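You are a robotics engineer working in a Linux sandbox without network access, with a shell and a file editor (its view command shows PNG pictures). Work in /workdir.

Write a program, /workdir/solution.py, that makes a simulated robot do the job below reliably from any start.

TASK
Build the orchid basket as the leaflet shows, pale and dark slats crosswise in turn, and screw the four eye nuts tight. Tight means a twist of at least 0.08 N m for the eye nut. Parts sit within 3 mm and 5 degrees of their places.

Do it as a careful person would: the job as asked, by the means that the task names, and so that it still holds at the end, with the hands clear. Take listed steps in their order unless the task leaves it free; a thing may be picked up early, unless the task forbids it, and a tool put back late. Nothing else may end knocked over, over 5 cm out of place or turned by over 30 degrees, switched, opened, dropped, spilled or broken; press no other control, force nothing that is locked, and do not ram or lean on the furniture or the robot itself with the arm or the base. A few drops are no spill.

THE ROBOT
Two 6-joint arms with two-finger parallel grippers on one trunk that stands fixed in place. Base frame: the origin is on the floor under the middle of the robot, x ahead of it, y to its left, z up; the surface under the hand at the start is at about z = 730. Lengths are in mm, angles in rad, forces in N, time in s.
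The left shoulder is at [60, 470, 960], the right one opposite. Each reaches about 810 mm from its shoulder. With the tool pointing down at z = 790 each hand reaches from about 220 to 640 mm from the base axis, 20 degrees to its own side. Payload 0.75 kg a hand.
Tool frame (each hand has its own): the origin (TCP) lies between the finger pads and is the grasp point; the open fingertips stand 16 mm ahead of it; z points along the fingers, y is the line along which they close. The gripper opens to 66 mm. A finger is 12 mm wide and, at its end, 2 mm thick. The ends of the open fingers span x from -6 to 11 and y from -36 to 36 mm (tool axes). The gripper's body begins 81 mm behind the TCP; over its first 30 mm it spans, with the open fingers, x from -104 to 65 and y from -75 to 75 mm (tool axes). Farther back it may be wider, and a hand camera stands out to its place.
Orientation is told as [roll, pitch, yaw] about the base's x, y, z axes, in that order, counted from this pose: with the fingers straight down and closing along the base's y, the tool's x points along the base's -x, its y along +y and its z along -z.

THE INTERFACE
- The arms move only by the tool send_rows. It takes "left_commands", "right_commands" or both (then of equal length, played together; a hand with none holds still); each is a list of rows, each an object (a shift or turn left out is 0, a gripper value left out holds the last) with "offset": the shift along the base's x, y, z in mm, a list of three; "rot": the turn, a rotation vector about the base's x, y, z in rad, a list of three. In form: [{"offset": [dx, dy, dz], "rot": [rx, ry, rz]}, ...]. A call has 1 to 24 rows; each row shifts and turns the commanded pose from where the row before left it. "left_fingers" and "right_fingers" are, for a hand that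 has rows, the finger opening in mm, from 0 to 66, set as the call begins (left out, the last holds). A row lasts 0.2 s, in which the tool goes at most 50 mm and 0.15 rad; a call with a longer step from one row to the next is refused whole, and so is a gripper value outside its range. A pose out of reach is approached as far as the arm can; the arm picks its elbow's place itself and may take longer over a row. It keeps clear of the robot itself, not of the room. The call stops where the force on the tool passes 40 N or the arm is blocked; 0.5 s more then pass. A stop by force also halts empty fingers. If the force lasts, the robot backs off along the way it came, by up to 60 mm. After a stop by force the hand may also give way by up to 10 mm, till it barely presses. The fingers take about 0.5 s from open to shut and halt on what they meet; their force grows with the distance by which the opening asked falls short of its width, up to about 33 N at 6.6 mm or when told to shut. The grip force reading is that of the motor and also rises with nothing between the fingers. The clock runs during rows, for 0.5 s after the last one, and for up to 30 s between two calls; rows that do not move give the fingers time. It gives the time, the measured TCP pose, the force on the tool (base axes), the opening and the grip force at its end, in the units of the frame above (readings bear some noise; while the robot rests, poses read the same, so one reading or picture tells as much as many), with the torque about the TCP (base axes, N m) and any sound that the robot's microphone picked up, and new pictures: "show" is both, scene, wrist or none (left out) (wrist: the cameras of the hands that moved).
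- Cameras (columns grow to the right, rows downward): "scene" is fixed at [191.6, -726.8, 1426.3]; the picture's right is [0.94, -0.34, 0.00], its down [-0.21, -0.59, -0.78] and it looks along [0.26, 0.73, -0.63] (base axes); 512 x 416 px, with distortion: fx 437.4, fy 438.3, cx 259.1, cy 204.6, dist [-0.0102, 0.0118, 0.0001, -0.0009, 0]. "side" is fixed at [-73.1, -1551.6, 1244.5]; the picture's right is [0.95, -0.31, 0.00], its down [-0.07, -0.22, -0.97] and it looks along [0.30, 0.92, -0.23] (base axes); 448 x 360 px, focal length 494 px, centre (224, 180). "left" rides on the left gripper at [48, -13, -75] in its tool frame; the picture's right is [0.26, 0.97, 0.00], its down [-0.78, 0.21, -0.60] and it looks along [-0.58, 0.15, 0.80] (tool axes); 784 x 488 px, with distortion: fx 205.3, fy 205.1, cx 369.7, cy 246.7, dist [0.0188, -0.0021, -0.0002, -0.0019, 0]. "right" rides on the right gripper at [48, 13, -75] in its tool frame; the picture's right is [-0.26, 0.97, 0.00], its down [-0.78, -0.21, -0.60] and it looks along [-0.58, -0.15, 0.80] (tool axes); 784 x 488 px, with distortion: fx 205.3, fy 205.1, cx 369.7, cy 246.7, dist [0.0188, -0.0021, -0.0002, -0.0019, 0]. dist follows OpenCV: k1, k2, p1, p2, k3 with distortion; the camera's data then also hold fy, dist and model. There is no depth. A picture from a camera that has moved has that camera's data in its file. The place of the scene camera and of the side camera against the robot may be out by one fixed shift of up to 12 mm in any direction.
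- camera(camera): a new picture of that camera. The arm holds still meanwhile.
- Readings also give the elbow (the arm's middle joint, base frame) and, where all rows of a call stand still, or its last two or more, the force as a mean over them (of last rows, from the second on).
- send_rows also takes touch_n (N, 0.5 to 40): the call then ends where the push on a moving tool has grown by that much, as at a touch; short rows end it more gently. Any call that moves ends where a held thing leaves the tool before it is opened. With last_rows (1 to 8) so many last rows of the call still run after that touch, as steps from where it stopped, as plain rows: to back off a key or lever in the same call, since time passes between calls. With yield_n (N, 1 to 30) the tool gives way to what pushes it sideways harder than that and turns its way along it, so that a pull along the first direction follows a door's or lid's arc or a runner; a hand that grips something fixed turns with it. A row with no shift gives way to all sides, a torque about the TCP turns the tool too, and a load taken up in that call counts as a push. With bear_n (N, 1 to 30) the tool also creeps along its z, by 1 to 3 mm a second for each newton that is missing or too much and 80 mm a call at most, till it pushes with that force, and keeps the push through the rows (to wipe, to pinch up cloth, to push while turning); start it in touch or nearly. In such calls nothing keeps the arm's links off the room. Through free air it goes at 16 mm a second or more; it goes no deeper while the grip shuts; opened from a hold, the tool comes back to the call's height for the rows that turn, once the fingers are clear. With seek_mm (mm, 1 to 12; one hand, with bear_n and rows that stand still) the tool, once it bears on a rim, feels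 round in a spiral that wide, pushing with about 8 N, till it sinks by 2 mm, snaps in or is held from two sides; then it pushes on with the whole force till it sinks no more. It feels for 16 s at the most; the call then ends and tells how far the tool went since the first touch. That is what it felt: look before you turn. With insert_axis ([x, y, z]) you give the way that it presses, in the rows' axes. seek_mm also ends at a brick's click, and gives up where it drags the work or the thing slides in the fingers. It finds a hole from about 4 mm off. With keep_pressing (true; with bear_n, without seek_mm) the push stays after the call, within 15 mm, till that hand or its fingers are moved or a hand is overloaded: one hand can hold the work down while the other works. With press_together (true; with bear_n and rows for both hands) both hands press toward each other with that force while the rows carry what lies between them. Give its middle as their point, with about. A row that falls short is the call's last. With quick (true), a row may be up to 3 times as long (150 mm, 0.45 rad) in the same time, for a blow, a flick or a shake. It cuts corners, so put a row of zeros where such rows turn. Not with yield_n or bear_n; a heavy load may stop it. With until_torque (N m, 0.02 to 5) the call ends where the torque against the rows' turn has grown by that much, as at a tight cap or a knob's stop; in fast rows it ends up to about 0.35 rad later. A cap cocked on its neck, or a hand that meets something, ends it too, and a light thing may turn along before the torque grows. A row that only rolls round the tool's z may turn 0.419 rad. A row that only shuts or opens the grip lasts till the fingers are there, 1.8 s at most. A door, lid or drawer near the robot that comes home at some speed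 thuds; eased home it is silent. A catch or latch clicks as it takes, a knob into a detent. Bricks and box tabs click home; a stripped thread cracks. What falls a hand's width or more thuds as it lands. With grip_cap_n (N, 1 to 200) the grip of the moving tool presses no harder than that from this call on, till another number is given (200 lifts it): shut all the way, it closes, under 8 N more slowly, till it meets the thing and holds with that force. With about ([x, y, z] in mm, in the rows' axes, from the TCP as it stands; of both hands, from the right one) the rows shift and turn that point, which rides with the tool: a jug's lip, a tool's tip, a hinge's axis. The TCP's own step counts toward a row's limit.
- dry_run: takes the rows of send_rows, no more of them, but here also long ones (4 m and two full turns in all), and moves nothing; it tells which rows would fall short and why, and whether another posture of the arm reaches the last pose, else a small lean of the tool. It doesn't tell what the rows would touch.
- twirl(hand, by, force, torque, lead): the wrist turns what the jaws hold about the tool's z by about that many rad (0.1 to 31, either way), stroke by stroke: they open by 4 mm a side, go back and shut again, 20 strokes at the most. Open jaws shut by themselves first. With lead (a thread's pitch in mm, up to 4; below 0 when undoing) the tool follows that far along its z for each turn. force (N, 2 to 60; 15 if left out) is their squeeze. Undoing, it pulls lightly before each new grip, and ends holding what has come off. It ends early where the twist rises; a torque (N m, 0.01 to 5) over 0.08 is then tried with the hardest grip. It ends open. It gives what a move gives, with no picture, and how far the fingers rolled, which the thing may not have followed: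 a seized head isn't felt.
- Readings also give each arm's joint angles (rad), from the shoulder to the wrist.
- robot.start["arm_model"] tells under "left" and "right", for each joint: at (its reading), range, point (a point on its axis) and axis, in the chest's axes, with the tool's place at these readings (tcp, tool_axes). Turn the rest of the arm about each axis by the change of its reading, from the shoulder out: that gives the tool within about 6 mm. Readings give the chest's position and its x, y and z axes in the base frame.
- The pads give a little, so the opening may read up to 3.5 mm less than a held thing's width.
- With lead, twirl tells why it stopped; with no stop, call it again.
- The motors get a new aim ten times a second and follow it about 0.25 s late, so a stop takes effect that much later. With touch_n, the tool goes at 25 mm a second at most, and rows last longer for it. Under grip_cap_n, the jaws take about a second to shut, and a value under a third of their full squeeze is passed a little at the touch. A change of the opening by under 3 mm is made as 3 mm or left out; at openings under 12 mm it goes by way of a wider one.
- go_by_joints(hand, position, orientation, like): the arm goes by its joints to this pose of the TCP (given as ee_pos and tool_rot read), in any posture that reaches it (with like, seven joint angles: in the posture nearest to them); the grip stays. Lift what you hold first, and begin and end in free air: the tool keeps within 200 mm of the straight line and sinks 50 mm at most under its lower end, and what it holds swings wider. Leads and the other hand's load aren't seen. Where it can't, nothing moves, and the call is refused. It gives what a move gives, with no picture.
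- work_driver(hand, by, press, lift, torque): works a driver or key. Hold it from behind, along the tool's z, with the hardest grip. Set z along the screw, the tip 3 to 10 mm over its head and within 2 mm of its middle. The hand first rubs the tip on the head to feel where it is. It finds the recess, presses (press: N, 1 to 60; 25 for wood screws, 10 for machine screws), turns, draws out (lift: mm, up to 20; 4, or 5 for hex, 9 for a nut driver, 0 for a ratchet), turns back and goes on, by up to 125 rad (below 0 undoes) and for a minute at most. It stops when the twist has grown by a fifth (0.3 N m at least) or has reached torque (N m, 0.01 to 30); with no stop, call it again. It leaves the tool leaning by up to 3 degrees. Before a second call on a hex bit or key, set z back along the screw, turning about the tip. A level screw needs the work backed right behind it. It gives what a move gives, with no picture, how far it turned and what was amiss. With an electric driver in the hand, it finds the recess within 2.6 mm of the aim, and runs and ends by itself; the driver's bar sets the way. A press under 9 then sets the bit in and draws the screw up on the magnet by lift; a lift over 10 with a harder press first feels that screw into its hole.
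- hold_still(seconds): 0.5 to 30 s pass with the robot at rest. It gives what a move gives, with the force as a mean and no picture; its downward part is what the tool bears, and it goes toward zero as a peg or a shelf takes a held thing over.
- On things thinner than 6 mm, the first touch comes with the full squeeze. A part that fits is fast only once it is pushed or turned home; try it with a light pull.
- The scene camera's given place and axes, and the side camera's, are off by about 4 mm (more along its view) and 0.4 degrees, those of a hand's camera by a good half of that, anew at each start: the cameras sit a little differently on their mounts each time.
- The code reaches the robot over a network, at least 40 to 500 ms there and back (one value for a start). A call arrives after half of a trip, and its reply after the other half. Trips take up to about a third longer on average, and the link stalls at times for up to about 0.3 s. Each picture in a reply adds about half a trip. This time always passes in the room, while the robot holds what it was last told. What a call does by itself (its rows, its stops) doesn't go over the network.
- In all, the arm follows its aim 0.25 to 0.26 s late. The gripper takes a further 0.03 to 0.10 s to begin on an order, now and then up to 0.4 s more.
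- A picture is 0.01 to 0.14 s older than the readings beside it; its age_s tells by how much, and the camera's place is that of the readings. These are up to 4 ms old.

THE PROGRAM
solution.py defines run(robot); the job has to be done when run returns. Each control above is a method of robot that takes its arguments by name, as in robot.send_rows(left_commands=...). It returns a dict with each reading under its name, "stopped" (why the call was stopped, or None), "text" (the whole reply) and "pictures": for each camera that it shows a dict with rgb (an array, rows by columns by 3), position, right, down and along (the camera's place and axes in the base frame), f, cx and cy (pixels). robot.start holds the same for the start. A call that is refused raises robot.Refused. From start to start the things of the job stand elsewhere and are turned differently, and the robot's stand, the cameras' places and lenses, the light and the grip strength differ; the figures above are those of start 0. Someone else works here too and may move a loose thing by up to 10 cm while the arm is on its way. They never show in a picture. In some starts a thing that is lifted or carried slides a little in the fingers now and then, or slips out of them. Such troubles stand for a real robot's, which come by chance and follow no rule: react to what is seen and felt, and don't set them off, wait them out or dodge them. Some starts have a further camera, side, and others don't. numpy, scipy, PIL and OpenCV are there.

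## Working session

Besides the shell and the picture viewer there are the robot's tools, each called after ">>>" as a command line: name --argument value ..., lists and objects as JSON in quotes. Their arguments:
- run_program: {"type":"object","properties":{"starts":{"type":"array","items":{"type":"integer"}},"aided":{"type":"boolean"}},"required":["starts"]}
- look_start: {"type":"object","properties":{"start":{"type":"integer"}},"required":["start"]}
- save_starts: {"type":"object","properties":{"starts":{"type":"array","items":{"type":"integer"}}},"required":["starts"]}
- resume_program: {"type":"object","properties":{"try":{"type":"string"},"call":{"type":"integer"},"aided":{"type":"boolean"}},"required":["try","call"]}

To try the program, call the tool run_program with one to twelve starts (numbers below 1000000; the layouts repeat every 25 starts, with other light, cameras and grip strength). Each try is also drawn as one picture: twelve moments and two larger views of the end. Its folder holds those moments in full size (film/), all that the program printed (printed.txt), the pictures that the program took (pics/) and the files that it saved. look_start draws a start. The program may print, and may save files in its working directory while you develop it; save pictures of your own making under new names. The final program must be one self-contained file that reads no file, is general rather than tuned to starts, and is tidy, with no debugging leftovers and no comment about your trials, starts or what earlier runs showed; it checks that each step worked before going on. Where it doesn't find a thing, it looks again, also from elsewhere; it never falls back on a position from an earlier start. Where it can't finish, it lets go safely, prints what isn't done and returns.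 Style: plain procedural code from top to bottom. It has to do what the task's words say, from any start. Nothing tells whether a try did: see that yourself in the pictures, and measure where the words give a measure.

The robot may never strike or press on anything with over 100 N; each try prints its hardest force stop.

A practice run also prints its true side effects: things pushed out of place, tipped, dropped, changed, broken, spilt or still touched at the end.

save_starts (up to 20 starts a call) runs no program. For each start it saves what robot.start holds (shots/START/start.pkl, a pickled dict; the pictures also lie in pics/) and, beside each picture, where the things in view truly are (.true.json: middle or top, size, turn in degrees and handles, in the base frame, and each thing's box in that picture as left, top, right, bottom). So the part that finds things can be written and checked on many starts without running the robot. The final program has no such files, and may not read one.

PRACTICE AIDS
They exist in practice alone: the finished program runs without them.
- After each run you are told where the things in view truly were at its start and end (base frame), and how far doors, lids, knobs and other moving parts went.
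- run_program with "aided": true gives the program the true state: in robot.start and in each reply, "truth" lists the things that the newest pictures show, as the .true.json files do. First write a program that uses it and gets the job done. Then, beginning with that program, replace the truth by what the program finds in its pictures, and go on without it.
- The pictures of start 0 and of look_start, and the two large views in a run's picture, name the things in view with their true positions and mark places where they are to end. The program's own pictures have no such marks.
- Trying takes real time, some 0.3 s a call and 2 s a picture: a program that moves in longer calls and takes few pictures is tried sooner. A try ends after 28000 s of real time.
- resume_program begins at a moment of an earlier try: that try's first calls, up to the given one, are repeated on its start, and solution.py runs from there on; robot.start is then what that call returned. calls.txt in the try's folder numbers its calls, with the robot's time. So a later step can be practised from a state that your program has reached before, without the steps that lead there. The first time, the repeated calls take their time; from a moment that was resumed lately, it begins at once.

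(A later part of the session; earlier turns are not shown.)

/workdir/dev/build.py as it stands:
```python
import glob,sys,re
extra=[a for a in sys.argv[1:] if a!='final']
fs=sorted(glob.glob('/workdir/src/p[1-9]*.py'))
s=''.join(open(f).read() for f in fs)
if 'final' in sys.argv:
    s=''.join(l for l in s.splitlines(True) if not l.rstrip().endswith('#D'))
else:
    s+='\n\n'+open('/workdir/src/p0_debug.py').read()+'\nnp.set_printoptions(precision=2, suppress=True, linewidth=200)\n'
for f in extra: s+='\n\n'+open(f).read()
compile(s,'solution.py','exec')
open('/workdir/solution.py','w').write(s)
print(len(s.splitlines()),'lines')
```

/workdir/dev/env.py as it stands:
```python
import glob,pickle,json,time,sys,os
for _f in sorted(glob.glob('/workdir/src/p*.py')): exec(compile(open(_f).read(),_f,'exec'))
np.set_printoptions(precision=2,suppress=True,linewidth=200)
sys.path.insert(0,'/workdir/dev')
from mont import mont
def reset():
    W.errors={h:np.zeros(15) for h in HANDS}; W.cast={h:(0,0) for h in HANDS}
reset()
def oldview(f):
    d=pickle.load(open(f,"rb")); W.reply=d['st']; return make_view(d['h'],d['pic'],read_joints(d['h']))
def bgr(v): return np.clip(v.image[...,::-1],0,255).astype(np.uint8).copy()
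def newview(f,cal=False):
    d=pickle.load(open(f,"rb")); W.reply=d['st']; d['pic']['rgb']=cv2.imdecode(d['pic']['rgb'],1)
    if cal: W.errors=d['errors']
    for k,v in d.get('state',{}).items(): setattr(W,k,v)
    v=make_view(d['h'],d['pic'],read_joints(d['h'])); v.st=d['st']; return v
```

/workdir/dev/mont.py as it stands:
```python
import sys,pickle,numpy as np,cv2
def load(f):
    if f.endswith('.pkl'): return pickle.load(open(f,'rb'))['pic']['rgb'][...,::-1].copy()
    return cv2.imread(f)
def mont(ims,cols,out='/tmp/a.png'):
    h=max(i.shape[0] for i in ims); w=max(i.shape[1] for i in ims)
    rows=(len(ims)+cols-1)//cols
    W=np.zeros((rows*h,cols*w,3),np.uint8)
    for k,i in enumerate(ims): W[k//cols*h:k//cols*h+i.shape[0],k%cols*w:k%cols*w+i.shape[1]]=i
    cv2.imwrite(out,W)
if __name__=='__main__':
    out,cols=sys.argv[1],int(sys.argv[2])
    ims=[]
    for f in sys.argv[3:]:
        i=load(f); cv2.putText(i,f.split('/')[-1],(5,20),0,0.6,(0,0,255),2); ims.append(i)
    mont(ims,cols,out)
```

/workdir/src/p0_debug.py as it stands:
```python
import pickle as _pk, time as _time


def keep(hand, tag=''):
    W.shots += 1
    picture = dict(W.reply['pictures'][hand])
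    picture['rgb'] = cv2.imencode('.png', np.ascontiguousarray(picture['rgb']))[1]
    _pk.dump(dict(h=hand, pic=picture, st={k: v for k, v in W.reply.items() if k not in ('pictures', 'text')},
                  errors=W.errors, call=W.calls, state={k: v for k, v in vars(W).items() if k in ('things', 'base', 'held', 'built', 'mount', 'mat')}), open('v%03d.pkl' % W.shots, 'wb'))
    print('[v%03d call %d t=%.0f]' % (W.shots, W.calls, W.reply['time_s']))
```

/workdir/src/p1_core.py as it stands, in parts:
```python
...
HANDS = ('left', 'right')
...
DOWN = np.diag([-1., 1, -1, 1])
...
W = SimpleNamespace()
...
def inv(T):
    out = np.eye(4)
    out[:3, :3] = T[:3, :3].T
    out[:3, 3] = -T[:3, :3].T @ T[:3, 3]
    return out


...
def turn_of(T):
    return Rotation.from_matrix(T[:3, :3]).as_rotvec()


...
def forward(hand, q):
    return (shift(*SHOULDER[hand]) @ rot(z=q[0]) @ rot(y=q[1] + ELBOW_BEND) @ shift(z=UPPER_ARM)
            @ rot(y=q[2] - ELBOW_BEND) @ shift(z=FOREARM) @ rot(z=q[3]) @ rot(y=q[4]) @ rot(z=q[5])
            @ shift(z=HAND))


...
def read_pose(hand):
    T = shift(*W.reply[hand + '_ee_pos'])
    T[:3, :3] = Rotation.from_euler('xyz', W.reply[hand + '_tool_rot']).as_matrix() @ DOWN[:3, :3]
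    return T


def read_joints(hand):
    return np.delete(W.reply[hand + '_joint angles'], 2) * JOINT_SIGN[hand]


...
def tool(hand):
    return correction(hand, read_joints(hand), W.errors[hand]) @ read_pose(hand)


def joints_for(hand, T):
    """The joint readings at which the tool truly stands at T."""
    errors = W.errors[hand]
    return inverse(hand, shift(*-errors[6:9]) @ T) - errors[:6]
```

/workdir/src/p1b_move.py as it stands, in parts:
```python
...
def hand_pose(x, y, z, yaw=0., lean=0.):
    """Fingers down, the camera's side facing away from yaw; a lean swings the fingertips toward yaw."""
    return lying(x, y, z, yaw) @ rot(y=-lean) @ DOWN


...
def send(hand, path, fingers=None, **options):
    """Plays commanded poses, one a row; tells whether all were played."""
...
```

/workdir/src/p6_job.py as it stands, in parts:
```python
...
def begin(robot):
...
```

>>> run_program --starts '[0,3,20,9]'

```text
start 0: the program ran to its end; ended at 177 s after 61 calls; force stops 0; side effects: none; picture: runs/008_start0/film.png
truly, at the start (base frame, mm): basket base middle [490.0, 30.0, 798.0], turned -90.0 degrees; pale slat middle [435.0, 176.0, 746.0], turned 179.0 degrees; pale slat middle [391.0, -237.0, 746.0], turned 99.0 degrees; pale slat middle [520.0, 351.0, 746.0], turned 0.0 degrees; pale slat middle [357.0, 30.0, 746.0], turned -90.0 degrees; dark slat middle [520.0, -115.0, 746.0], turned 0.0 degrees; dark slat middle [520.0, 307.0, 746.0], turned 0.0 degrees; pale slat middle [520.0, -159.0, 746.0], turned 0.0 degrees; pale slat middle [520.0, 395.0, 746.0], turned 0.0 degrees; dark slat middle [313.0, 30.0, 746.0], turned -90.0 degrees; dark slat middle [520.0, 263.0, 746.0], turned 0.0 degrees; pale slat middle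 [520.0, -291.0, 746.0], turned 0.0 degrees; pale slat middle [428.0, 434.0, 746.0], turned -6.0 degrees; dark slat middle [520.0, 219.0, 746.0], turned 0.0 degrees; dark slat middle [520.0, -379.0, 746.0], turned 0.0 degrees; pale slat middle [520.0, -247.0, 746.0], turned 0.0 degrees
truly, at the end (base frame, mm): basket base middle [490.0, 30.0, 798.0], turned -90.0 degrees; pale slat middle [435.0, 176.0, 746.0], turned 179.0 degrees; pale slat middle [391.0, -237.0, 746.0], turned 99.0 degrees; pale slat middle [520.0, 351.0, 746.0], turned 0.0 degrees; pale slat middle [357.0, 30.0, 746.0], turned -90.0 degrees; dark slat middle [520.0, -115.0, 746.0], turned 0.0 degrees; dark slat middle [520.0, 307.0, 746.0], turned 0.0 degrees; pale slat middle [520.0, -159.0, 746.0], turned 0.0 degrees; pale slat middle [520.0, 395.0, 746.0], turned 0.0 degrees; dark slat middle [313.0, 30.0, 746.0], turned -90.0 degrees; dark slat middle [520.0, 263.0, 746.0], turned 0.0 degrees; pale slat middle [520.0, -291.0, 746.0], turned 0.0 degrees; pale slat middle [428.0, 434.0, 746.0], turned -6.0 degrees; dark slat middle [520.0, 219.0, 746.0], turned 0.0 degrees; dark slat middle [520.0, -379.0, 746.0], turned 0.0 degrees; pale slat middle [520.0, -247.0, 746.0], turned 0.0 degrees
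09 -8.35 -5.24  8.55 -3.23]
go [-1.9   0.3  -6.2   5.37 -0.43  2.  ]
1 0 [-2.6   0.5  -5.7   5.37 -0.43  2.  ] [ -4.9    3.07  16.22   4.97 -16.25  -9.12]
1 1 [ 0.   0.3 -1.3  0.   0.  -9. ] [ 0.54  1.29  2.73  0.   -4.02  9.54]
1 2 [ 0.2   0.5   1.2   0.89 -2.87  2.  ] [ 0.05 -3.15  0.62  2.74  0.84 -3.13]
1 3 [-0.8  -0.    0.8   0.89 -2.87  2.  ] [-2.29 -3.99  3.44  2.75 -1.13 -5.48]
1 4 [ 1.2  -0.4  -0.4  -2.8   2.27  0.  ] [ 2.65  4.13 -5.15 -3.99  1.07  4.36]
1 5 [ 0.16  1.28 -0.8  -4.41  0.73  0.  ] [ 4.35 -2.13  6.38 -4.35 -6.4   6.24]
1 6 [ 0.31  2.01 -0.9  -2.5   1.32  0.  ] [ 5.37 -2.01  6.55 -3.09 -5.05  6.71]
1 7 [-0.74  1.56  0.5  -2.5   1.32  0.  ] [ 3.05 -5.61  7.12 -3.08 -2.03  4.38]
1 8 [-0.11  1.34 -0.7  -2.5   1.32  0.  ] [ 3.55 -2.05  5.88 -3.09 -4.33  4.89]
trim [  1.33  16.58 -11.2   -2.87  13.19   2.94]
go [-0.3   3.   -6.5  -0.97 35.34 -2.91]
0 0 [ 0.2   5.4  -7.1   2.8  37.   -2.84] [ 17.56  23.01 -11.39 -16.36  22.33  26.97]
0 1 [ 0.   -1.2  -0.1  -6.39 -4.14 -0.99] [-0.76 -2.16  3.92 -3.88 -8.5   1.83]
0 2 [-1.2  -0.3   0.1   3.43  3.64  2.01] [-2.43  0.1  -0.51  1.29  5.27 -4.96]
0 3 [-1.4   1.2  -0.9  -2.63 -2.47 -7.  ] [  1.29  -6.34  13.63  -1.2  -10.73   8.78]
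0 4 [-1.8   0.8   0.3  -1.33  1.8   2.  ] [ 0.49 -5.8   8.37 -2.23 -1.65 -0.59]
0 5 [ 2.24 -0.36  0.2   2.48 -2.62 -0.  ] [ 0.2   5.58 -9.85  3.76  3.19 -1.31]
0 6 [ 0.9  -1.02 -1.5  -0.34  1.97 -0.  ] [-0.44  6.87 -5.78 -1.38  0.47  0.12]
0 7 [ 2.44 -0.49  0.4  -1.63 -2.31 -1.  ] [ 1.85  4.97 -9.59 -0.31  1.81  2.97]
0 8 [ 0.6   0.04 -0.4  -1.97 -0.34  2.  ] [ 1.44  1.31 -0.68 -1.7  -1.89  0.13]
trim [-13.72   5.52   2.15  22.97 -17.96 -27.  ]
go [-1.8   1.2  -5.4  -2.99 29.92 -8.97]
1 0 [-2.6   2.   -7.1  -3.16 30.9  -8.97] [  8.96  15.53   0.84 -19.17   9.31  25.78]
1 1 [0.1  0.7  0.1  0.76 7.24 7.01] [ 2.77  3.15 -5.5  -3.17  9.02 -2.97]
1 2 [ 1.5   0.3   0.2  -1.63 -2.31  0.  ] [ 2.35  1.55 -3.26 -0.32 -1.11  2.48]
1 3 [ 0.8  -0.2  -0.1  -0.34  1.97 -2.  ] [ 1.05  3.5  -5.35 -1.38  3.41  3.61]
1 4 [-0.    0.5   0.4  -0.34  1.97 -2.  ] [ 1.54 -0.34 -0.9  -1.38  2.8   4.09]
1 5 [-0.33  0.76  0.4  -0.68  3.94 -2.  ] [ 2.24 -0.65 -0.39 -2.75  4.15  5.35]
1 6 [-0.38  0.38  1.2   1.63  2.31  2.  ] [ 0.19 -1.48 -1.95  0.32  6.24 -1.94]
1 7 [ 0.57  1.3   0.5   0.   -0.    2.  ] [ 3.15 -1.13  0.02  0.    1.1   1.15]
1 8 [-1.55  0.82  1.3   0.    0.    2.  ] [-0.11 -7.08  6.79  0.    0.29 -2.11]
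trim [-13.19  -2.07  14.17  25.92 -22.78 -28.71]
real 130.46219754219055 176.4

start 3: the program ran to its end; ended at 178 s after 61 calls; force stops 0; side effects: none; picture: runs/008_start3/film.png
truly, at the start (base frame, mm): basket base middle [498.0, 35.0, 798.0], turned -40.0 degrees; pale slat middle [520.0, 175.0, 746.0], turned 0.0 degrees; pale slat middle [405.0, -202.0, 746.0], turned 89.0 degrees; pale slat middle [520.0, 351.0, 746.0], turned 0.0 degrees; pale slat middle [357.0, 30.0, 746.0], turned -90.0 degrees; dark slat middle [323.0, -196.0, 746.0], turned -97.0 degrees; dark slat middle [520.0, 307.0, 746.0], turned 0.0 degrees; pale slat middle [520.0, -159.0, 746.0], turned 0.0 degrees; pale slat middle [401.0, 359.0, 746.0], turned -88.0 degrees; dark slat middle [313.0, 30.0, 746.0], turned -90.0 degrees; dark slat middle [520.0, 263.0, 746.0], turned 0.0 degrees; pale slat middle [520.0, -291.0, 746.0], turned 0.0 degrees; pale slat middle [520.0, 439.0, 746.0], turned 0.0 degrees; dark slat middle [520.0, 219.0, 746.0], turned 0.0 degrees; dark slat middle [520.0, -379.0, 746.0], turned 0.0 degrees; pale slat middle [520.0, -247.0, 746.0], turned 0.0 degrees
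truly, at the end (base frame, mm): basket base middle [498.0, 35.0, 798.0], turned -40.0 degrees; pale slat middle [520.0, 175.0, 746.0], turned 0.0 degrees; pale slat middle [405.0, -202.0, 746.0], turned 89.0 degrees; pale slat middle [520.0, 351.0, 746.0], turned 0.0 degrees; pale slat middle [357.0, 30.0, 746.0], turned -90.0 degrees; dark slat middle [323.0, -196.0, 746.0], turned -97.0 degrees; dark slat middle [520.0, 307.0, 746.0], turned 0.0 degrees; pale slat middle [520.0, -159.0, 746.0], turned 0.0 degrees; pale slat middle [401.0, 359.0, 746.0], turned -88.0 degrees; dark slat middle [313.0, 30.0, 746.0], turned -90.0 degrees; dark slat middle [520.0, 263.0, 746.0], turned 0.0 degrees; pale slat middle [520.0, -291.0, 746.0], turned 0.0 degrees; pale slat middle [520.0, 439.0, 746.0], turned 0.0 degrees; dark slat middle [520.0, 219.0, 746.0], turned 0.0 degrees; dark slat middle [520.0, -379.0, 746.0], turned 0.0 degrees; pale slat middle [520.0, -247.0, 746.0], turned 0.0 degrees
  2.4   -1.16]
trim [ -4.51  24.15 -17.14  -1.67   5.74  -3.27]
go [-3.4   2.4  -5.9   5.51  5.89 -0.01]
1 0 [-3.6   2.5  -4.1   5.51  5.89 -0.01] [-0.95 -2.29 18.88  0.71 -8.56 -1.25]
1 1 [-0.4  -0.5  -1.3  -0.36 -2.21 -0.  ] [-1.98  0.68  3.71  1.21 -6.35 -2.5 ]
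1 2 [-0.4   0.5   1.1  -0.36 -2.21 -0.  ] [-0.17 -4.57  3.25  1.2  -0.64 -0.69]
1 3 [ 0.9  -0.6   0.3   0.59 -1.91  2.  ] [-0.55  2.12 -4.5   1.83  1.26 -3.34]
1 4 [ 1.3   0.8  -0.9   0.59 -1.91 -0.  ] [ 2.54  2.16 -0.13  1.83 -3.16  1.75]
1 5 [ 0.06  0.28  0.2  -0.59  1.91  2.  ] [ 1.35  0.   -0.74 -1.83  1.87  0.13]
1 6 [0.01 1.01 0.6  1.32 2.5  2.  ] [ 2.08 -1.04 -0.55 -0.58  4.37  0.33]
1 7 [-0.94  0.36  0.6   1.32  2.5   2.  ] [-0.46 -2.05  1.07 -0.58  3.76 -2.21]
1 8 [-1.61  0.74 -0.5   1.32  2.5   2.  ] [-0.73 -2.77  6.29 -0.58 -0.74 -2.47]
trim [ -1.1   20.68 -14.29  -1.36   8.89   1.97]
go [-2.7   3.9  -3.5   4.34 39.32  2.21]
0 0 [-2.3   5.   -4.5   6.27 34.55 -2.8 ] [ 12.26  13.01  -4.45 -11.98  24.79  19.84]
0 1 [ 0.5 -0.2 -0.4 -0.   0.  -1. ] [ 0.16  2.16 -2.08  0.   -0.09  1.16]
0 2 [-0.1  -0.1   0.2  -1.84  4.76  2.  ] [ 1.45  1.59 -3.31 -4.3   4.97  1.19]
0 3 [ 0.    0.4  -0.2  -2.96 -0.51 -3.  ] [ 1.82 -1.47  3.13 -2.56 -3.55  5.87]
0 4 [-0.8  0.4 -0.3  0.  -0.   2. ] [-0.1  -2.31  4.86  0.   -2.55 -2.1 ]
0 5 [ 0.24  1.04  0.3  -2.61 -2.48  2.  ] [ 2.77 -3.39  4.44 -1.19 -4.49  1.26]
0 6 [0.4  0.88 1.4  2.96 0.51 2.  ] [ 1.12 -0.98 -3.5   2.54  6.36 -1.9 ]
0 7 [ 0.54  0.01 -0.1   2.48 -2.62 -1.  ] [-0.92  0.92 -1.13  3.77 -0.84 -1.45]
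0 8 [ 0.3   0.54  0.5   0.85 -4.93 -1.  ] [-0.02 -3.03  3.13  3.46 -3.98 -0.43]
trim [-11.26   7.     8.89  19.09 -29.06 -20.51]
go [-2.    2.7  -4.9  -0.67 33.37 -0.92]
1 0 [-2.4   3.5  -5.6   0.98 35.68 -1.88] [ 11.54  15.52  -4.54 -17.65  20.85  20.51]
1 1 [ 0.9   0.5   0.6  -1.22  6.89  8.  ] [ 3.94  4.13 -8.92 -4.85 10.2  -2.12]
1 2 [-1.8   0.   -0.4  -2.31  1.63 -0.  ] [-0.72 -4.04  8.06 -3.09 -3.73  0.55]
1 3 [-0.1 -0.5  0.8  0.   0.  -1. ] [-1.08 -0.59 -1.95  0.    2.54 -0.08]
1 4 [-0.1 -0.5  0.5 -0.   0.  -1. ] [-1.08 -0.19 -1.51  0.    1.7  -0.08]
1 5 [-0.13 -0.44 -0.1   0.   -0.   -1.  ] [-1.    0.45 -0.38  0.   -0.08  0.  ]
1 6 [-0.38 -0.32 -0.3   0.    0.    0.  ] [-1.04 -0.14  1.32  0.   -1.18 -1.04]
1 7 [ 0.07  0.9  -0.5   1.97  0.34 -0.  ] [ 1.13  0.26  1.39  1.69 -0.39  0.45]
1 8 [ 0.75 -0.28 -1.4   1.97  0.34 -2.  ] [-0.43  5.07 -3.17  1.7  -0.63  0.88]
trim [ -9.78   4.9   13.13  22.41 -32.27 -17.07]
real 132.06155252456665 178.1

start 20: the program ran to its end; ended at 169 s after 61 calls; force stops 0; side effects: none; picture: runs/008_start20/film.png
truly, at the start (base frame, mm): basket base middle [490.0, 30.0, 798.0], turned -90.0 degrees; pale slat middle [520.0, 175.0, 746.0], turned 0.0 degrees; pale slat middle [493.0, -203.0, 746.0], turned -177.0 degrees; pale slat middle [520.0, 351.0, 746.0], turned 0.0 degrees; pale slat middle [357.0, 30.0, 746.0], turned -90.0 degrees; dark slat middle [443.0, -87.0, 746.0], turned -178.0 degrees; dark slat middle [520.0, 307.0, 746.0], turned 0.0 degrees; pale slat middle [520.0, -159.0, 746.0], turned 0.0 degrees; pale slat middle [520.0, 395.0, 746.0], turned 0.0 degrees; dark slat middle [313.0, 30.0, 746.0], turned -90.0 degrees; dark slat middle [520.0, 263.0, 746.0], turned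 0.0 degrees; pale slat middle [520.0, -291.0, 746.0], turned 0.0 degrees; pale slat middle [520.0, 439.0, 746.0], turned 0.0 degrees; dark slat middle [609.0, 59.0, 746.0], turned -91.0 degrees; dark slat middle [520.0, -379.0, 746.0], turned 0.0 degrees; pale slat middle [520.0, -247.0, 746.0], turned 0.0 degrees
truly, at the end (base frame, mm): basket base middle [490.0, 30.0, 798.0], turned -90.0 degrees; pale slat middle [520.0, 175.0, 746.0], turned 0.0 degrees; pale slat middle [493.0, -203.0, 746.0], turned -177.0 degrees; pale slat middle [520.0, 351.0, 746.0], turned 0.0 degrees; pale slat middle [357.0, 30.0, 746.0], turned -90.0 degrees; dark slat middle [443.0, -87.0, 746.0], turned -178.0 degrees; dark slat middle [520.0, 307.0, 746.0], turned 0.0 degrees; pale slat middle [520.0, -159.0, 746.0], turned 0.0 degrees; pale slat middle [520.0, 395.0, 746.0], turned 0.0 degrees; dark slat middle [313.0, 30.0, 746.0], turned -90.0 degrees; dark slat middle [520.0, 263.0, 746.0], turned 0.0 degrees; pale slat middle [520.0, -291.0, 746.0], turned 0.0 degrees; pale slat middle [520.0, 439.0, 746.0], turned 0.0 degrees; dark slat middle [609.0, 59.0, 746.0], turned -91.0 degrees; dark slat middle [520.0, -379.0, 746.0], turned 0.0 degrees; pale slat middle [520.0, -247.0, 746.0], turned 0.0 degrees
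.26  15.26 -10.56  -8.92   8.11   0.37]
go [ 0.2   3.5  -5.2   8.9   1.69 -3.  ]
1 0 [ 0.    3.5  -4.9   8.6   2.66 -1.  ] [ 3.98  5.   10.14  5.69 -7.73  2.48]
1 1 [-1.    0.2  -1.8   3.38 -4.19 -1.99] [-3.5  -0.82  7.98  5.85 -8.32 -4.06]
1 2 [ 0.3  -2.2   0.1  -3.09  3.23  0.  ] [-1.49  5.   -8.38 -4.9   3.99  0.59]
1 3 [-1.4  -0.3   0.    2.5  -1.32  0.  ] [-3.83 -2.38  3.82  3.08 -0.9  -5.16]
1 4 [ 0.5   1.2  -0.4   2.5  -1.32  0.  ] [ 1.6  -0.17  1.76  3.08 -1.07  0.27]
1 5 [-0.64  0.48  1.   -1.91 -0.59  2.  ] [ 0.46 -4.78  3.95 -1.25 -0.82 -1.  ]
1 6 [-0.19  0.71  0.   -1.91 -0.59  2.  ] [ 1.53 -2.73  4.38 -1.25 -3.3   0.07]
1 7 [-1.44  0.06 -0.5  -0.59  1.91 -0.  ] [-1.2  -2.08  5.18 -1.83 -1.97 -0.41]
1 8 [-0.21 -0.86  0.2  -0.3   0.96  2.  ] [-1.47  1.13 -2.56 -0.91  1.98 -3.08]
trim [ 1.22 12.64 -7.25 -8.95  6.51  2.39]
go [-0.3   2.3  -7.3   3.46 33.06 -1.86]
0 0 [ 0.    6.1  -6.2  -0.14 30.41 -1.92] [ 18.49  15.8   -2.93 -15.82  13.88  26.83]
0 1 [-1.2  -3.5   0.3  -1.97 -0.34  2.  ] [-7.43  0.91 -2.58 -1.68  0.39 -8.74]
0 2 [-1.7  0.8  1.1 -0.  -0.  -1. ] [-0.31 -7.17  7.68  0.   -0.51  0.69]
0 3 [ 0.4   2.2  -0.5   4.28 -1.3  -2.  ] [ 2.77 -0.95  3.38  4.78 -1.47  2.82]
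0 4 [-0.8   0.9  -0.7  -0.34  1.97  4.  ] [ 1.44 -1.57  5.12 -1.39 -2.   -1.99]
0 5 [ 1.24 -1.16 -0.8   3.94  0.67 -3.  ] [-2.3   7.63 -9.57  3.4   4.45 -0.67]
0 6 [ 1.7  -1.02 -0.6  -0.   -0.   -1.  ] [-0.13  6.83 -9.01  0.    2.18  0.87]
0 7 [ 1.64 -1.19 -1.    4.28 -1.3  -2.  ] [-2.44  8.1  -9.62  4.76  2.52 -2.35]
0 8 [ 2.5  -0.46 -1.5  -1.63 -2.31  0.  ] [ 1.98  7.64 -7.02 -0.32 -3.43  2.11]
trim [-13.37   9.47   0.77  17.8  -16.73 -19.5 ]
go [-3.1   2.   -7.1  -1.42 26.13 -2.96]
1 0 [-2.6   2.3  -6.7  -1.75 28.11 -3.96] [  8.42  13.41   2.8  -16.45   7.62  19.13]
1 1 [ 1.    0.1  -0.6  -2.84  4.58  6.99] [ 3.39  4.89 -5.8  -5.16  3.51 -1.52]
1 2 [ 0.6   1.    1.1  -1.63 -2.31  2.  ] [ 2.73 -3.09  1.04 -0.31 -0.76  0.86]
1 3 [ 1.1   0.6   1.   -1.63 -2.31 -2.  ] [ 2.5  -1.04 -1.95 -0.33  0.17  4.63]
1 4 [ 0.8  -0.1  -0.1   3.09  5.61  0.01] [ 0.71  6.31 -9.94 -0.06 10.04  0.72]
1 5 [-1.43 -0.44  0.6   2.31 -1.63 -0.  ] [-3.69 -4.1   4.5   3.08 -0.68 -4.94]
1 6 [-2.88 -0.02  0.5   2.31 -1.63 -2.  ] [-4.45 -8.46 11.98  3.08 -3.81 -3.71]
1 7 [-1.53  1.6   1.    2.31 -1.63 -0.  ] [ 0.16 -7.98  9.4   3.08 -1.69 -1.08]
1 8 [-1.65 -0.88  0.5   2.31 -1.63 -0.  ] [-4.8  -3.89  4.53  3.08 -0.91 -6.05]
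trim [-13.63  -0.86  13.19  22.97 -20.39 -20.55]
real 124.85954451560974 169.2

start 9: the program ran to its end; ended at 172 s after 61 calls; force stops 0; side effects: none; picture: runs/008_start9/film.png
truly, at the start (base frame, mm): basket base middle [440.0, 30.0, 798.0], turned -90.0 degrees; pale slat middle [470.0, 175.0, 746.0], turned 0.0 degrees; pale slat middle [427.0, -206.0, 746.0], turned -8.0 degrees; pale slat middle [484.0, 358.0, 746.0], turned 4.0 degrees; pale slat middle [318.0, -23.0, 746.0], turned 101.0 degrees; dark slat middle [470.0, -115.0, 746.0], turned 0.0 degrees; dark slat middle [470.0, 307.0, 746.0], turned 0.0 degrees; pale slat middle [470.0, -159.0, 746.0], turned 0.0 degrees; pale slat middle [470.0, 395.0, 746.0], turned 0.0 degrees; dark slat middle [263.0, 30.0, 746.0], turned -90.0 degrees; dark slat middle [470.0, 263.0, 746.0], turned 0.0 degrees; pale slat middle [470.0, -291.0, 746.0], turned 0.0 degrees; pale slat middle [442.0, 439.0, 746.0], turned -173.0 degrees; dark slat middle [470.0, 219.0, 746.0], turned 0.0 degrees; dark slat middle [470.0, -379.0, 746.0], turned 0.0 degrees; pale slat middle [470.0, -247.0, 746.0], turned 0.0 degrees
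truly, at the end (base frame, mm): basket base middle [440.0, 30.0, 798.0], turned -90.0 degrees; pale slat middle [470.0, 175.0, 746.0], turned 0.0 degrees; pale slat middle [427.0, -206.0, 746.0], turned -8.0 degrees; pale slat middle [484.0, 358.0, 746.0], turned 4.0 degrees; pale slat middle [318.0, -23.0, 746.0], turned 101.0 degrees; dark slat middle [470.0, -115.0, 746.0], turned 0.0 degrees; dark slat middle [470.0, 307.0, 746.0], turned 0.0 degrees; pale slat middle [470.0, -159.0, 746.0], turned 0.0 degrees; pale slat middle [470.0, 395.0, 746.0], turned 0.0 degrees; dark slat middle [263.0, 30.0, 746.0], turned -90.0 degrees; dark slat middle [470.0, 263.0, 746.0], turned 0.0 degrees; pale slat middle [470.0, -291.0, 746.0], turned 0.0 degrees; pale slat middle [442.0, 439.0, 746.0], turned -173.0 degrees; dark slat middle [470.0, 219.0, 746.0], turned 0.0 degrees; dark slat middle [470.0, -379.0, 746.0], turned 0.0 degrees; pale slat middle [470.0, -247.0, 746.0], turned 0.0 degrees
16.69 -10.54  -8.48   6.63  -3.6 ]
go [-1.1   2.4  -5.9   6.62 -1.1  -2.99]
1 0 [-0.3   2.6  -5.2   6.25 -3.31 -1.99] [  1.06   2.77  14.84   7.76 -16.31  -0.4 ]
1 1 [-1.2   1.6  -0.4   4.19  3.38 -2.  ] [ 0.62 -2.05  4.78  1.31  2.53  2.07]
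1 2 [-0.1   0.1   0.9  -0.59  1.91 -0.  ] [ 0.8  -1.01 -1.69 -1.82  3.84  1.57]
1 3 [-0.2   0.3  -0.3  -0.59  1.91 -0.  ] [ 1.02  0.08  0.99 -1.83  0.07  1.8 ]
1 4 [ 1.2 -0.7  0.4 -0.   0.  -1. ] [ 0.45  3.53 -7.14  0.    3.61  1.45]
1 5 [ 0.46 -0.52  0.   -0.   -0.   -1.  ] [-0.28  2.03 -3.25  0.    1.22  0.72]
1 6 [-0.69 -1.09 -0.9   1.91  0.59 -1.  ] [-3.48  2.68 -0.97  1.24 -0.05 -3.01]
1 7 [-0.64 -2.14  0.3   1.91  0.59 -0.  ] [-5.29  3.04 -5.98  1.24  4.59 -5.82]
1 8 [-1.01 -1.86 -0.2   0.    0.    0.  ] [-4.8   1.36 -1.44  0.    0.08 -4.8 ]
trim [ 0.06 16.91 -7.   -6.36  5.29 -0.74]
go [-1.2   1.1  -6.   -2.59 38.12  4.08]
0 0 [-1.7   4.9  -6.   -5.56 32.53 -3.  ] [ 16.9   12.33   2.13 -22.16  11.62  28.93]
0 1 [ 1.2  -1.5   0.4   0.31  4.11  0.  ] [ -0.81   7.17 -13.18  -1.91   9.74  -0.05]
0 2 [-0.8  -0.2   0.1  -2.31  1.63 -0.  ] [-0.01 -1.78  2.54 -3.08 -0.48  1.25]
0 3 [ 0.1   0.4  -0.1   2.31 -1.63 -2.  ] [-0.37 -0.37  0.98  3.08 -0.89  0.38]
0 4 [-0.3 -0.1  0.7  0.  -0.  -2. ] [-0.52 -1.59  0.04  0.    1.55  1.48]
0 5 [ 0.44 -0.06 -1.2   1.8   1.33  4.  ] [-0.05  4.13 -2.37  1.01  0.28 -4.46]
0 6 [ 0.3  -0.02 -1.1   2.78  1.5   6.  ] [-0.46  3.93 -2.42  1.84  1.17 -7.2 ]
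0 7 [-0.36  0.71 -0.5   2.48 -2.61  2.  ] [-0.56 -1.97  5.04  3.78 -4.12 -4.1 ]
0 8 [-0.3   0.44 -0.3  -0.34  1.97 -0.  ] [ 1.1  -0.09  1.25 -1.38  0.4   1.67]
trim [-12.87   5.62   9.64  23.3  -22.57 -27.76]
go [-2.5   2.6  -5.3  -5.95 34.49  0.  ]
1 0 [-2.4   2.8  -5.7  -3.98 34.83  0.03] [ 11.94  14.77  -2.95 -21.98  16.9   20.79]
1 1 [-0.6   0.    0.8  -4.62  3.26 -0.01] [ 1.86 -2.31  0.87 -6.15  2.03  4.36]
1 2 [-0.1  -0.2  -0.7  -4.28  1.29 -0.  ] [ 1.45  0.39  1.92 -4.78 -3.28  3.41]
1 3 [ 0.7  -0.5   0.9   2.31 -1.63 -2.  ] [-1.46  1.22 -5.27  3.07  3.76 -0.69]
1 4 [-1.2   0.2   0.2   2.31 -1.63 -2.  ] [-2.19 -3.91  5.66  3.08 -2.03 -1.45]
1 5 [ 0.97 -0.84 -0.7   2.31 -1.63 -2.  ] [-1.82  4.6  -4.98  3.08  0.09 -1.07]
1 6 [ 0.12 -0.72 -0.7   2.31 -1.63 -0.  ] [-2.53  2.15 -0.96  3.08 -1.48 -3.78]
1 7 [ 1.57  1.1   0.1   1.97  0.34 -0.  ] [ 3.16  3.14 -5.5   1.69  3.63  2.49]
1 8 [ 0.75  0.12 -1.4   1.63  2.31  0.  ] [ 0.91  5.42 -3.74  0.32  1.14  0.78]
trim [-11.34   7.18   7.04  24.85 -22.19 -22.77]
real 125.1211519241333 172.4
```

```bash
cd /workdir; cat > /tmp/t2.py <<'E'
exec(open('/workdir/dev/env.py').read())
for run in('runs/005_start2','runs/005_start27'):
  for h in HANDS:
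    M=[];D=[]
    for i in range(26):
        v=oldview(f'{run}/{h}{i:02d}.pkl'); T=read_pose(h); m=inv(T)@v.told; M.append(np.r_[m[:3,3],turn_of(m)*1000])
        F=forward(h,read_joints(h)); D.append(np.r_[F[:3,3]-T[:3,3],turn_of(F@inv(T))*1000])
    print(h,np.mean(M,0),np.std(M,0)); print('   fk-read',np.mean(D,0),np.std(D,0))
E
python3 /tmp/t2.py; grep -E "^(0|1) " runs/008_start0/printed.txt | head -9; grep real runs/008_start0/printed.txt;  python3 dev/mont.py /tmp/a.png 3 $(ls runs/008_start3/pics/*_left.png | tail -7) $(ls runs/008_start3/pics/*_right.png | tail -7 | sed -n '1,2p;5,7p')
```

```text
left [  47.87  -12.76  -75.29 -543.71 -418.6  1263.42] [0.23 0.22 0.13 0.84 0.61 0.56]
   fk-read [ 0.31 -0.24 -0.49 -0.26  0.47 -0.57] [0.3  0.27 0.32 1.07 1.25 0.88]
right [  47.33   12.62  -74.86 -448.44 -582.62 1758.56] [0.32 0.41 0.17 0.85 0.79 0.53]
   fk-read [ 0.38  0.14 -0.29 -0.07  0.2   0.62] [0.21 0.32 0.37 1.05 1.02 1.04]
left [  47.82  -12.89  -75.47 -543.36 -418.37 1265.18] [0.25 0.28 0.19 0.71 0.73 0.71]
   fk-read [ 0.22 -0.24 -0.39 -0.03  0.6  -0.7 ] [0.27 0.32 0.29 1.04 1.16 1.05]
right [  47.33   12.87  -74.74 -447.35 -582.64 1760.35] [0.43 0.49 0.18 0.86 0.91 0.65]
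   fk-read [ 0.33  0.2  -0.44 -0.36  0.33  0.84] [0.26 0.27 0.35 1.05 1.29 1.02]
0 0 [-1.2   3.9  -5.3   9.78 -1.17 -1.98] [  1.46   0.75  18.49   9.36 -14.07  -0.72]
0 1 [ 2.   -0.5  -1.   -3.09  3.23 -1.  ] [ 3.99  7.37 -8.14 -4.9   1.4   7.08]
0 2 [-2.1  -1.3  -0.7   0.88 -2.87 -5.  ] [-6.51 -2.47  6.55  2.75 -5.77 -2.7 ]
0 3 [ 0.7  -1.1   0.2   2.21 -0.36  2.  ] [-1.87  4.04 -7.21  2.15  4.27 -4.79]
0 4 [ 0.3   1.1   1.8  -2.87 -0.89  2.  ] [ 3.2  -5.34  1.9  -1.88  0.96  2.  ]
0 5 [ 0.82 -0.34  0.7   3.08 -3.24 -5.  ] [-1.47  1.19 -4.49  4.9   2.68  1.43]
0 6 [ 0.13  0.42 -1.    2.87  0.88 -3.  ] [ 0.15  2.41 -0.15  1.88  0.22  2.34]
0 7 [-0.65 -0.27 -1.2  -0.   -0.    2.  ] [-1.43  0.69  3.34  0.   -4.02 -3.43]
0 8 [-0.26  0.52 -1.4  -3.16  0.07  0.  ] [ 1.73 -0.69  6.29 -2.8  -7.5   2.94]
real 64.97355604171753
real 130.46219754219055 176.4
```

View /tmp/a.png

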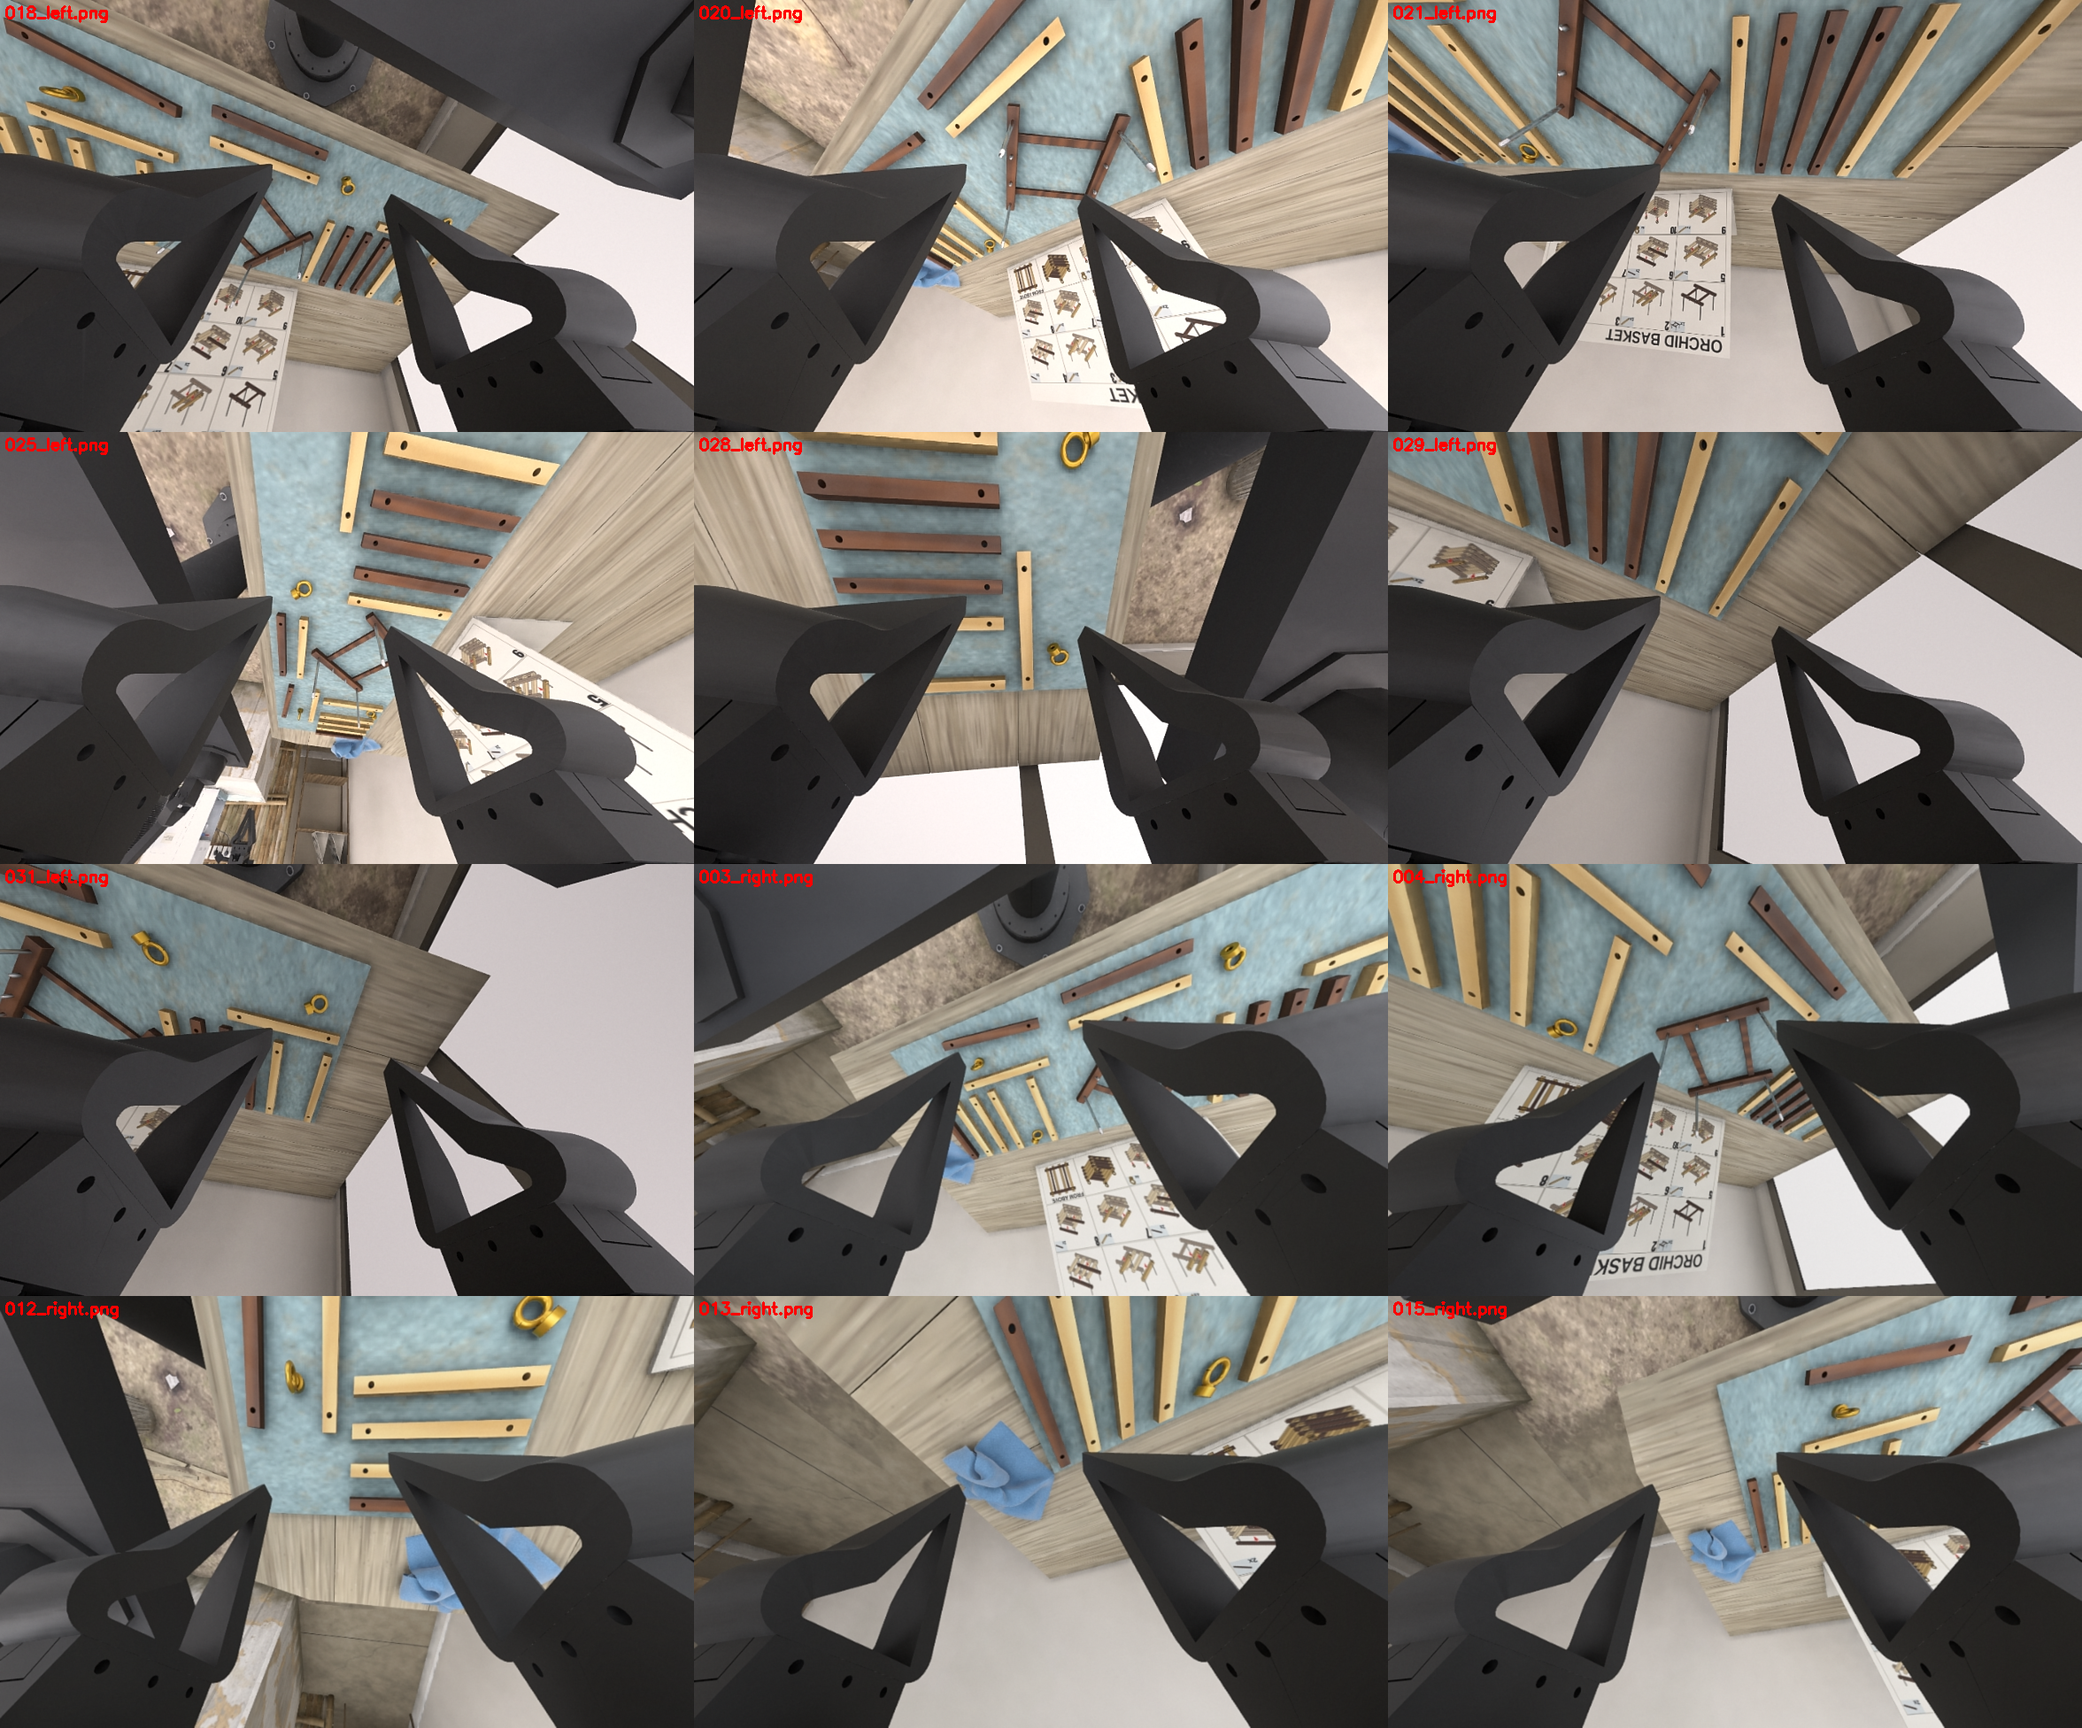

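```bash
cd /workdir; cat > dev/e2.py <<'E'
def miss(hand,T):
    A=tool(hand); return np.r_[A[:3,3]-T[:3,3],turn_of(A@inv(T))*1000]
def sync(h,T):
    e=Rotation.from_matrix(T[:3,:3]@DOWN[:3,:3]).as_euler('xyz')
    W.reply=W.robot.go_by_joints(hand=h,position=T[:3,3].tolist(),orientation=e.tolist()); W.command[h]=T
def run(robot):
    begin(robot)
    h='left'
    T=hand_pose(400,200,900,0.3); q=joints_for(h,T)
    sync(h,T); print(W.reply['text'][:200],miss(h,T))
    d=np.array([0.015,-0.055,-0.025,0.02,0.06,0.02])
    def rep(name,f,n=9):
        E=[]
        for i in range(n): f(); E.append(miss(h,T))
        E=np.array(E); print(name,'mean',E.mean(0),'std',E.std(0),'t',W.reply['time_s']); print('   x',E[:,0],'\n   y',E[:,1],'\n   z',E[:,2])
    P=lambda ks:[forward(h,q+d*k) for k in ks]
    rep('still0',lambda:send(h,P((0.5,1,1,0.6,0.25,0))))
    rep('still3',lambda:send(h,P((0.5,1,1,0.6,0.25,0,0,0,0))))
    rep('onlystill',lambda:send(h,P((0,0,0))))
    rep('tiny',lambda:send(h,P((0.002,0))))
    rep('still14',lambda:send(h,P((0.5,1,1,0.6,0.25,0)+(0,)*14)))
    rep('slow',lambda:send(h,P((0.5,1,1,0.6,0.4,0.3,0.2,0.15,0.1,0.06,0.04,0.02,0.01,0))))
    def f(): send(h,P((0.5,1))); sync(h,T)
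    rep('joints',f)
    def f(): send(h,P((0.5,1))); send(h,P((0.5,0)),touch_n=30)
    rep('touch',f)
E
python3 dev/build.py dev/e2.py
```

```text
409 lines
```

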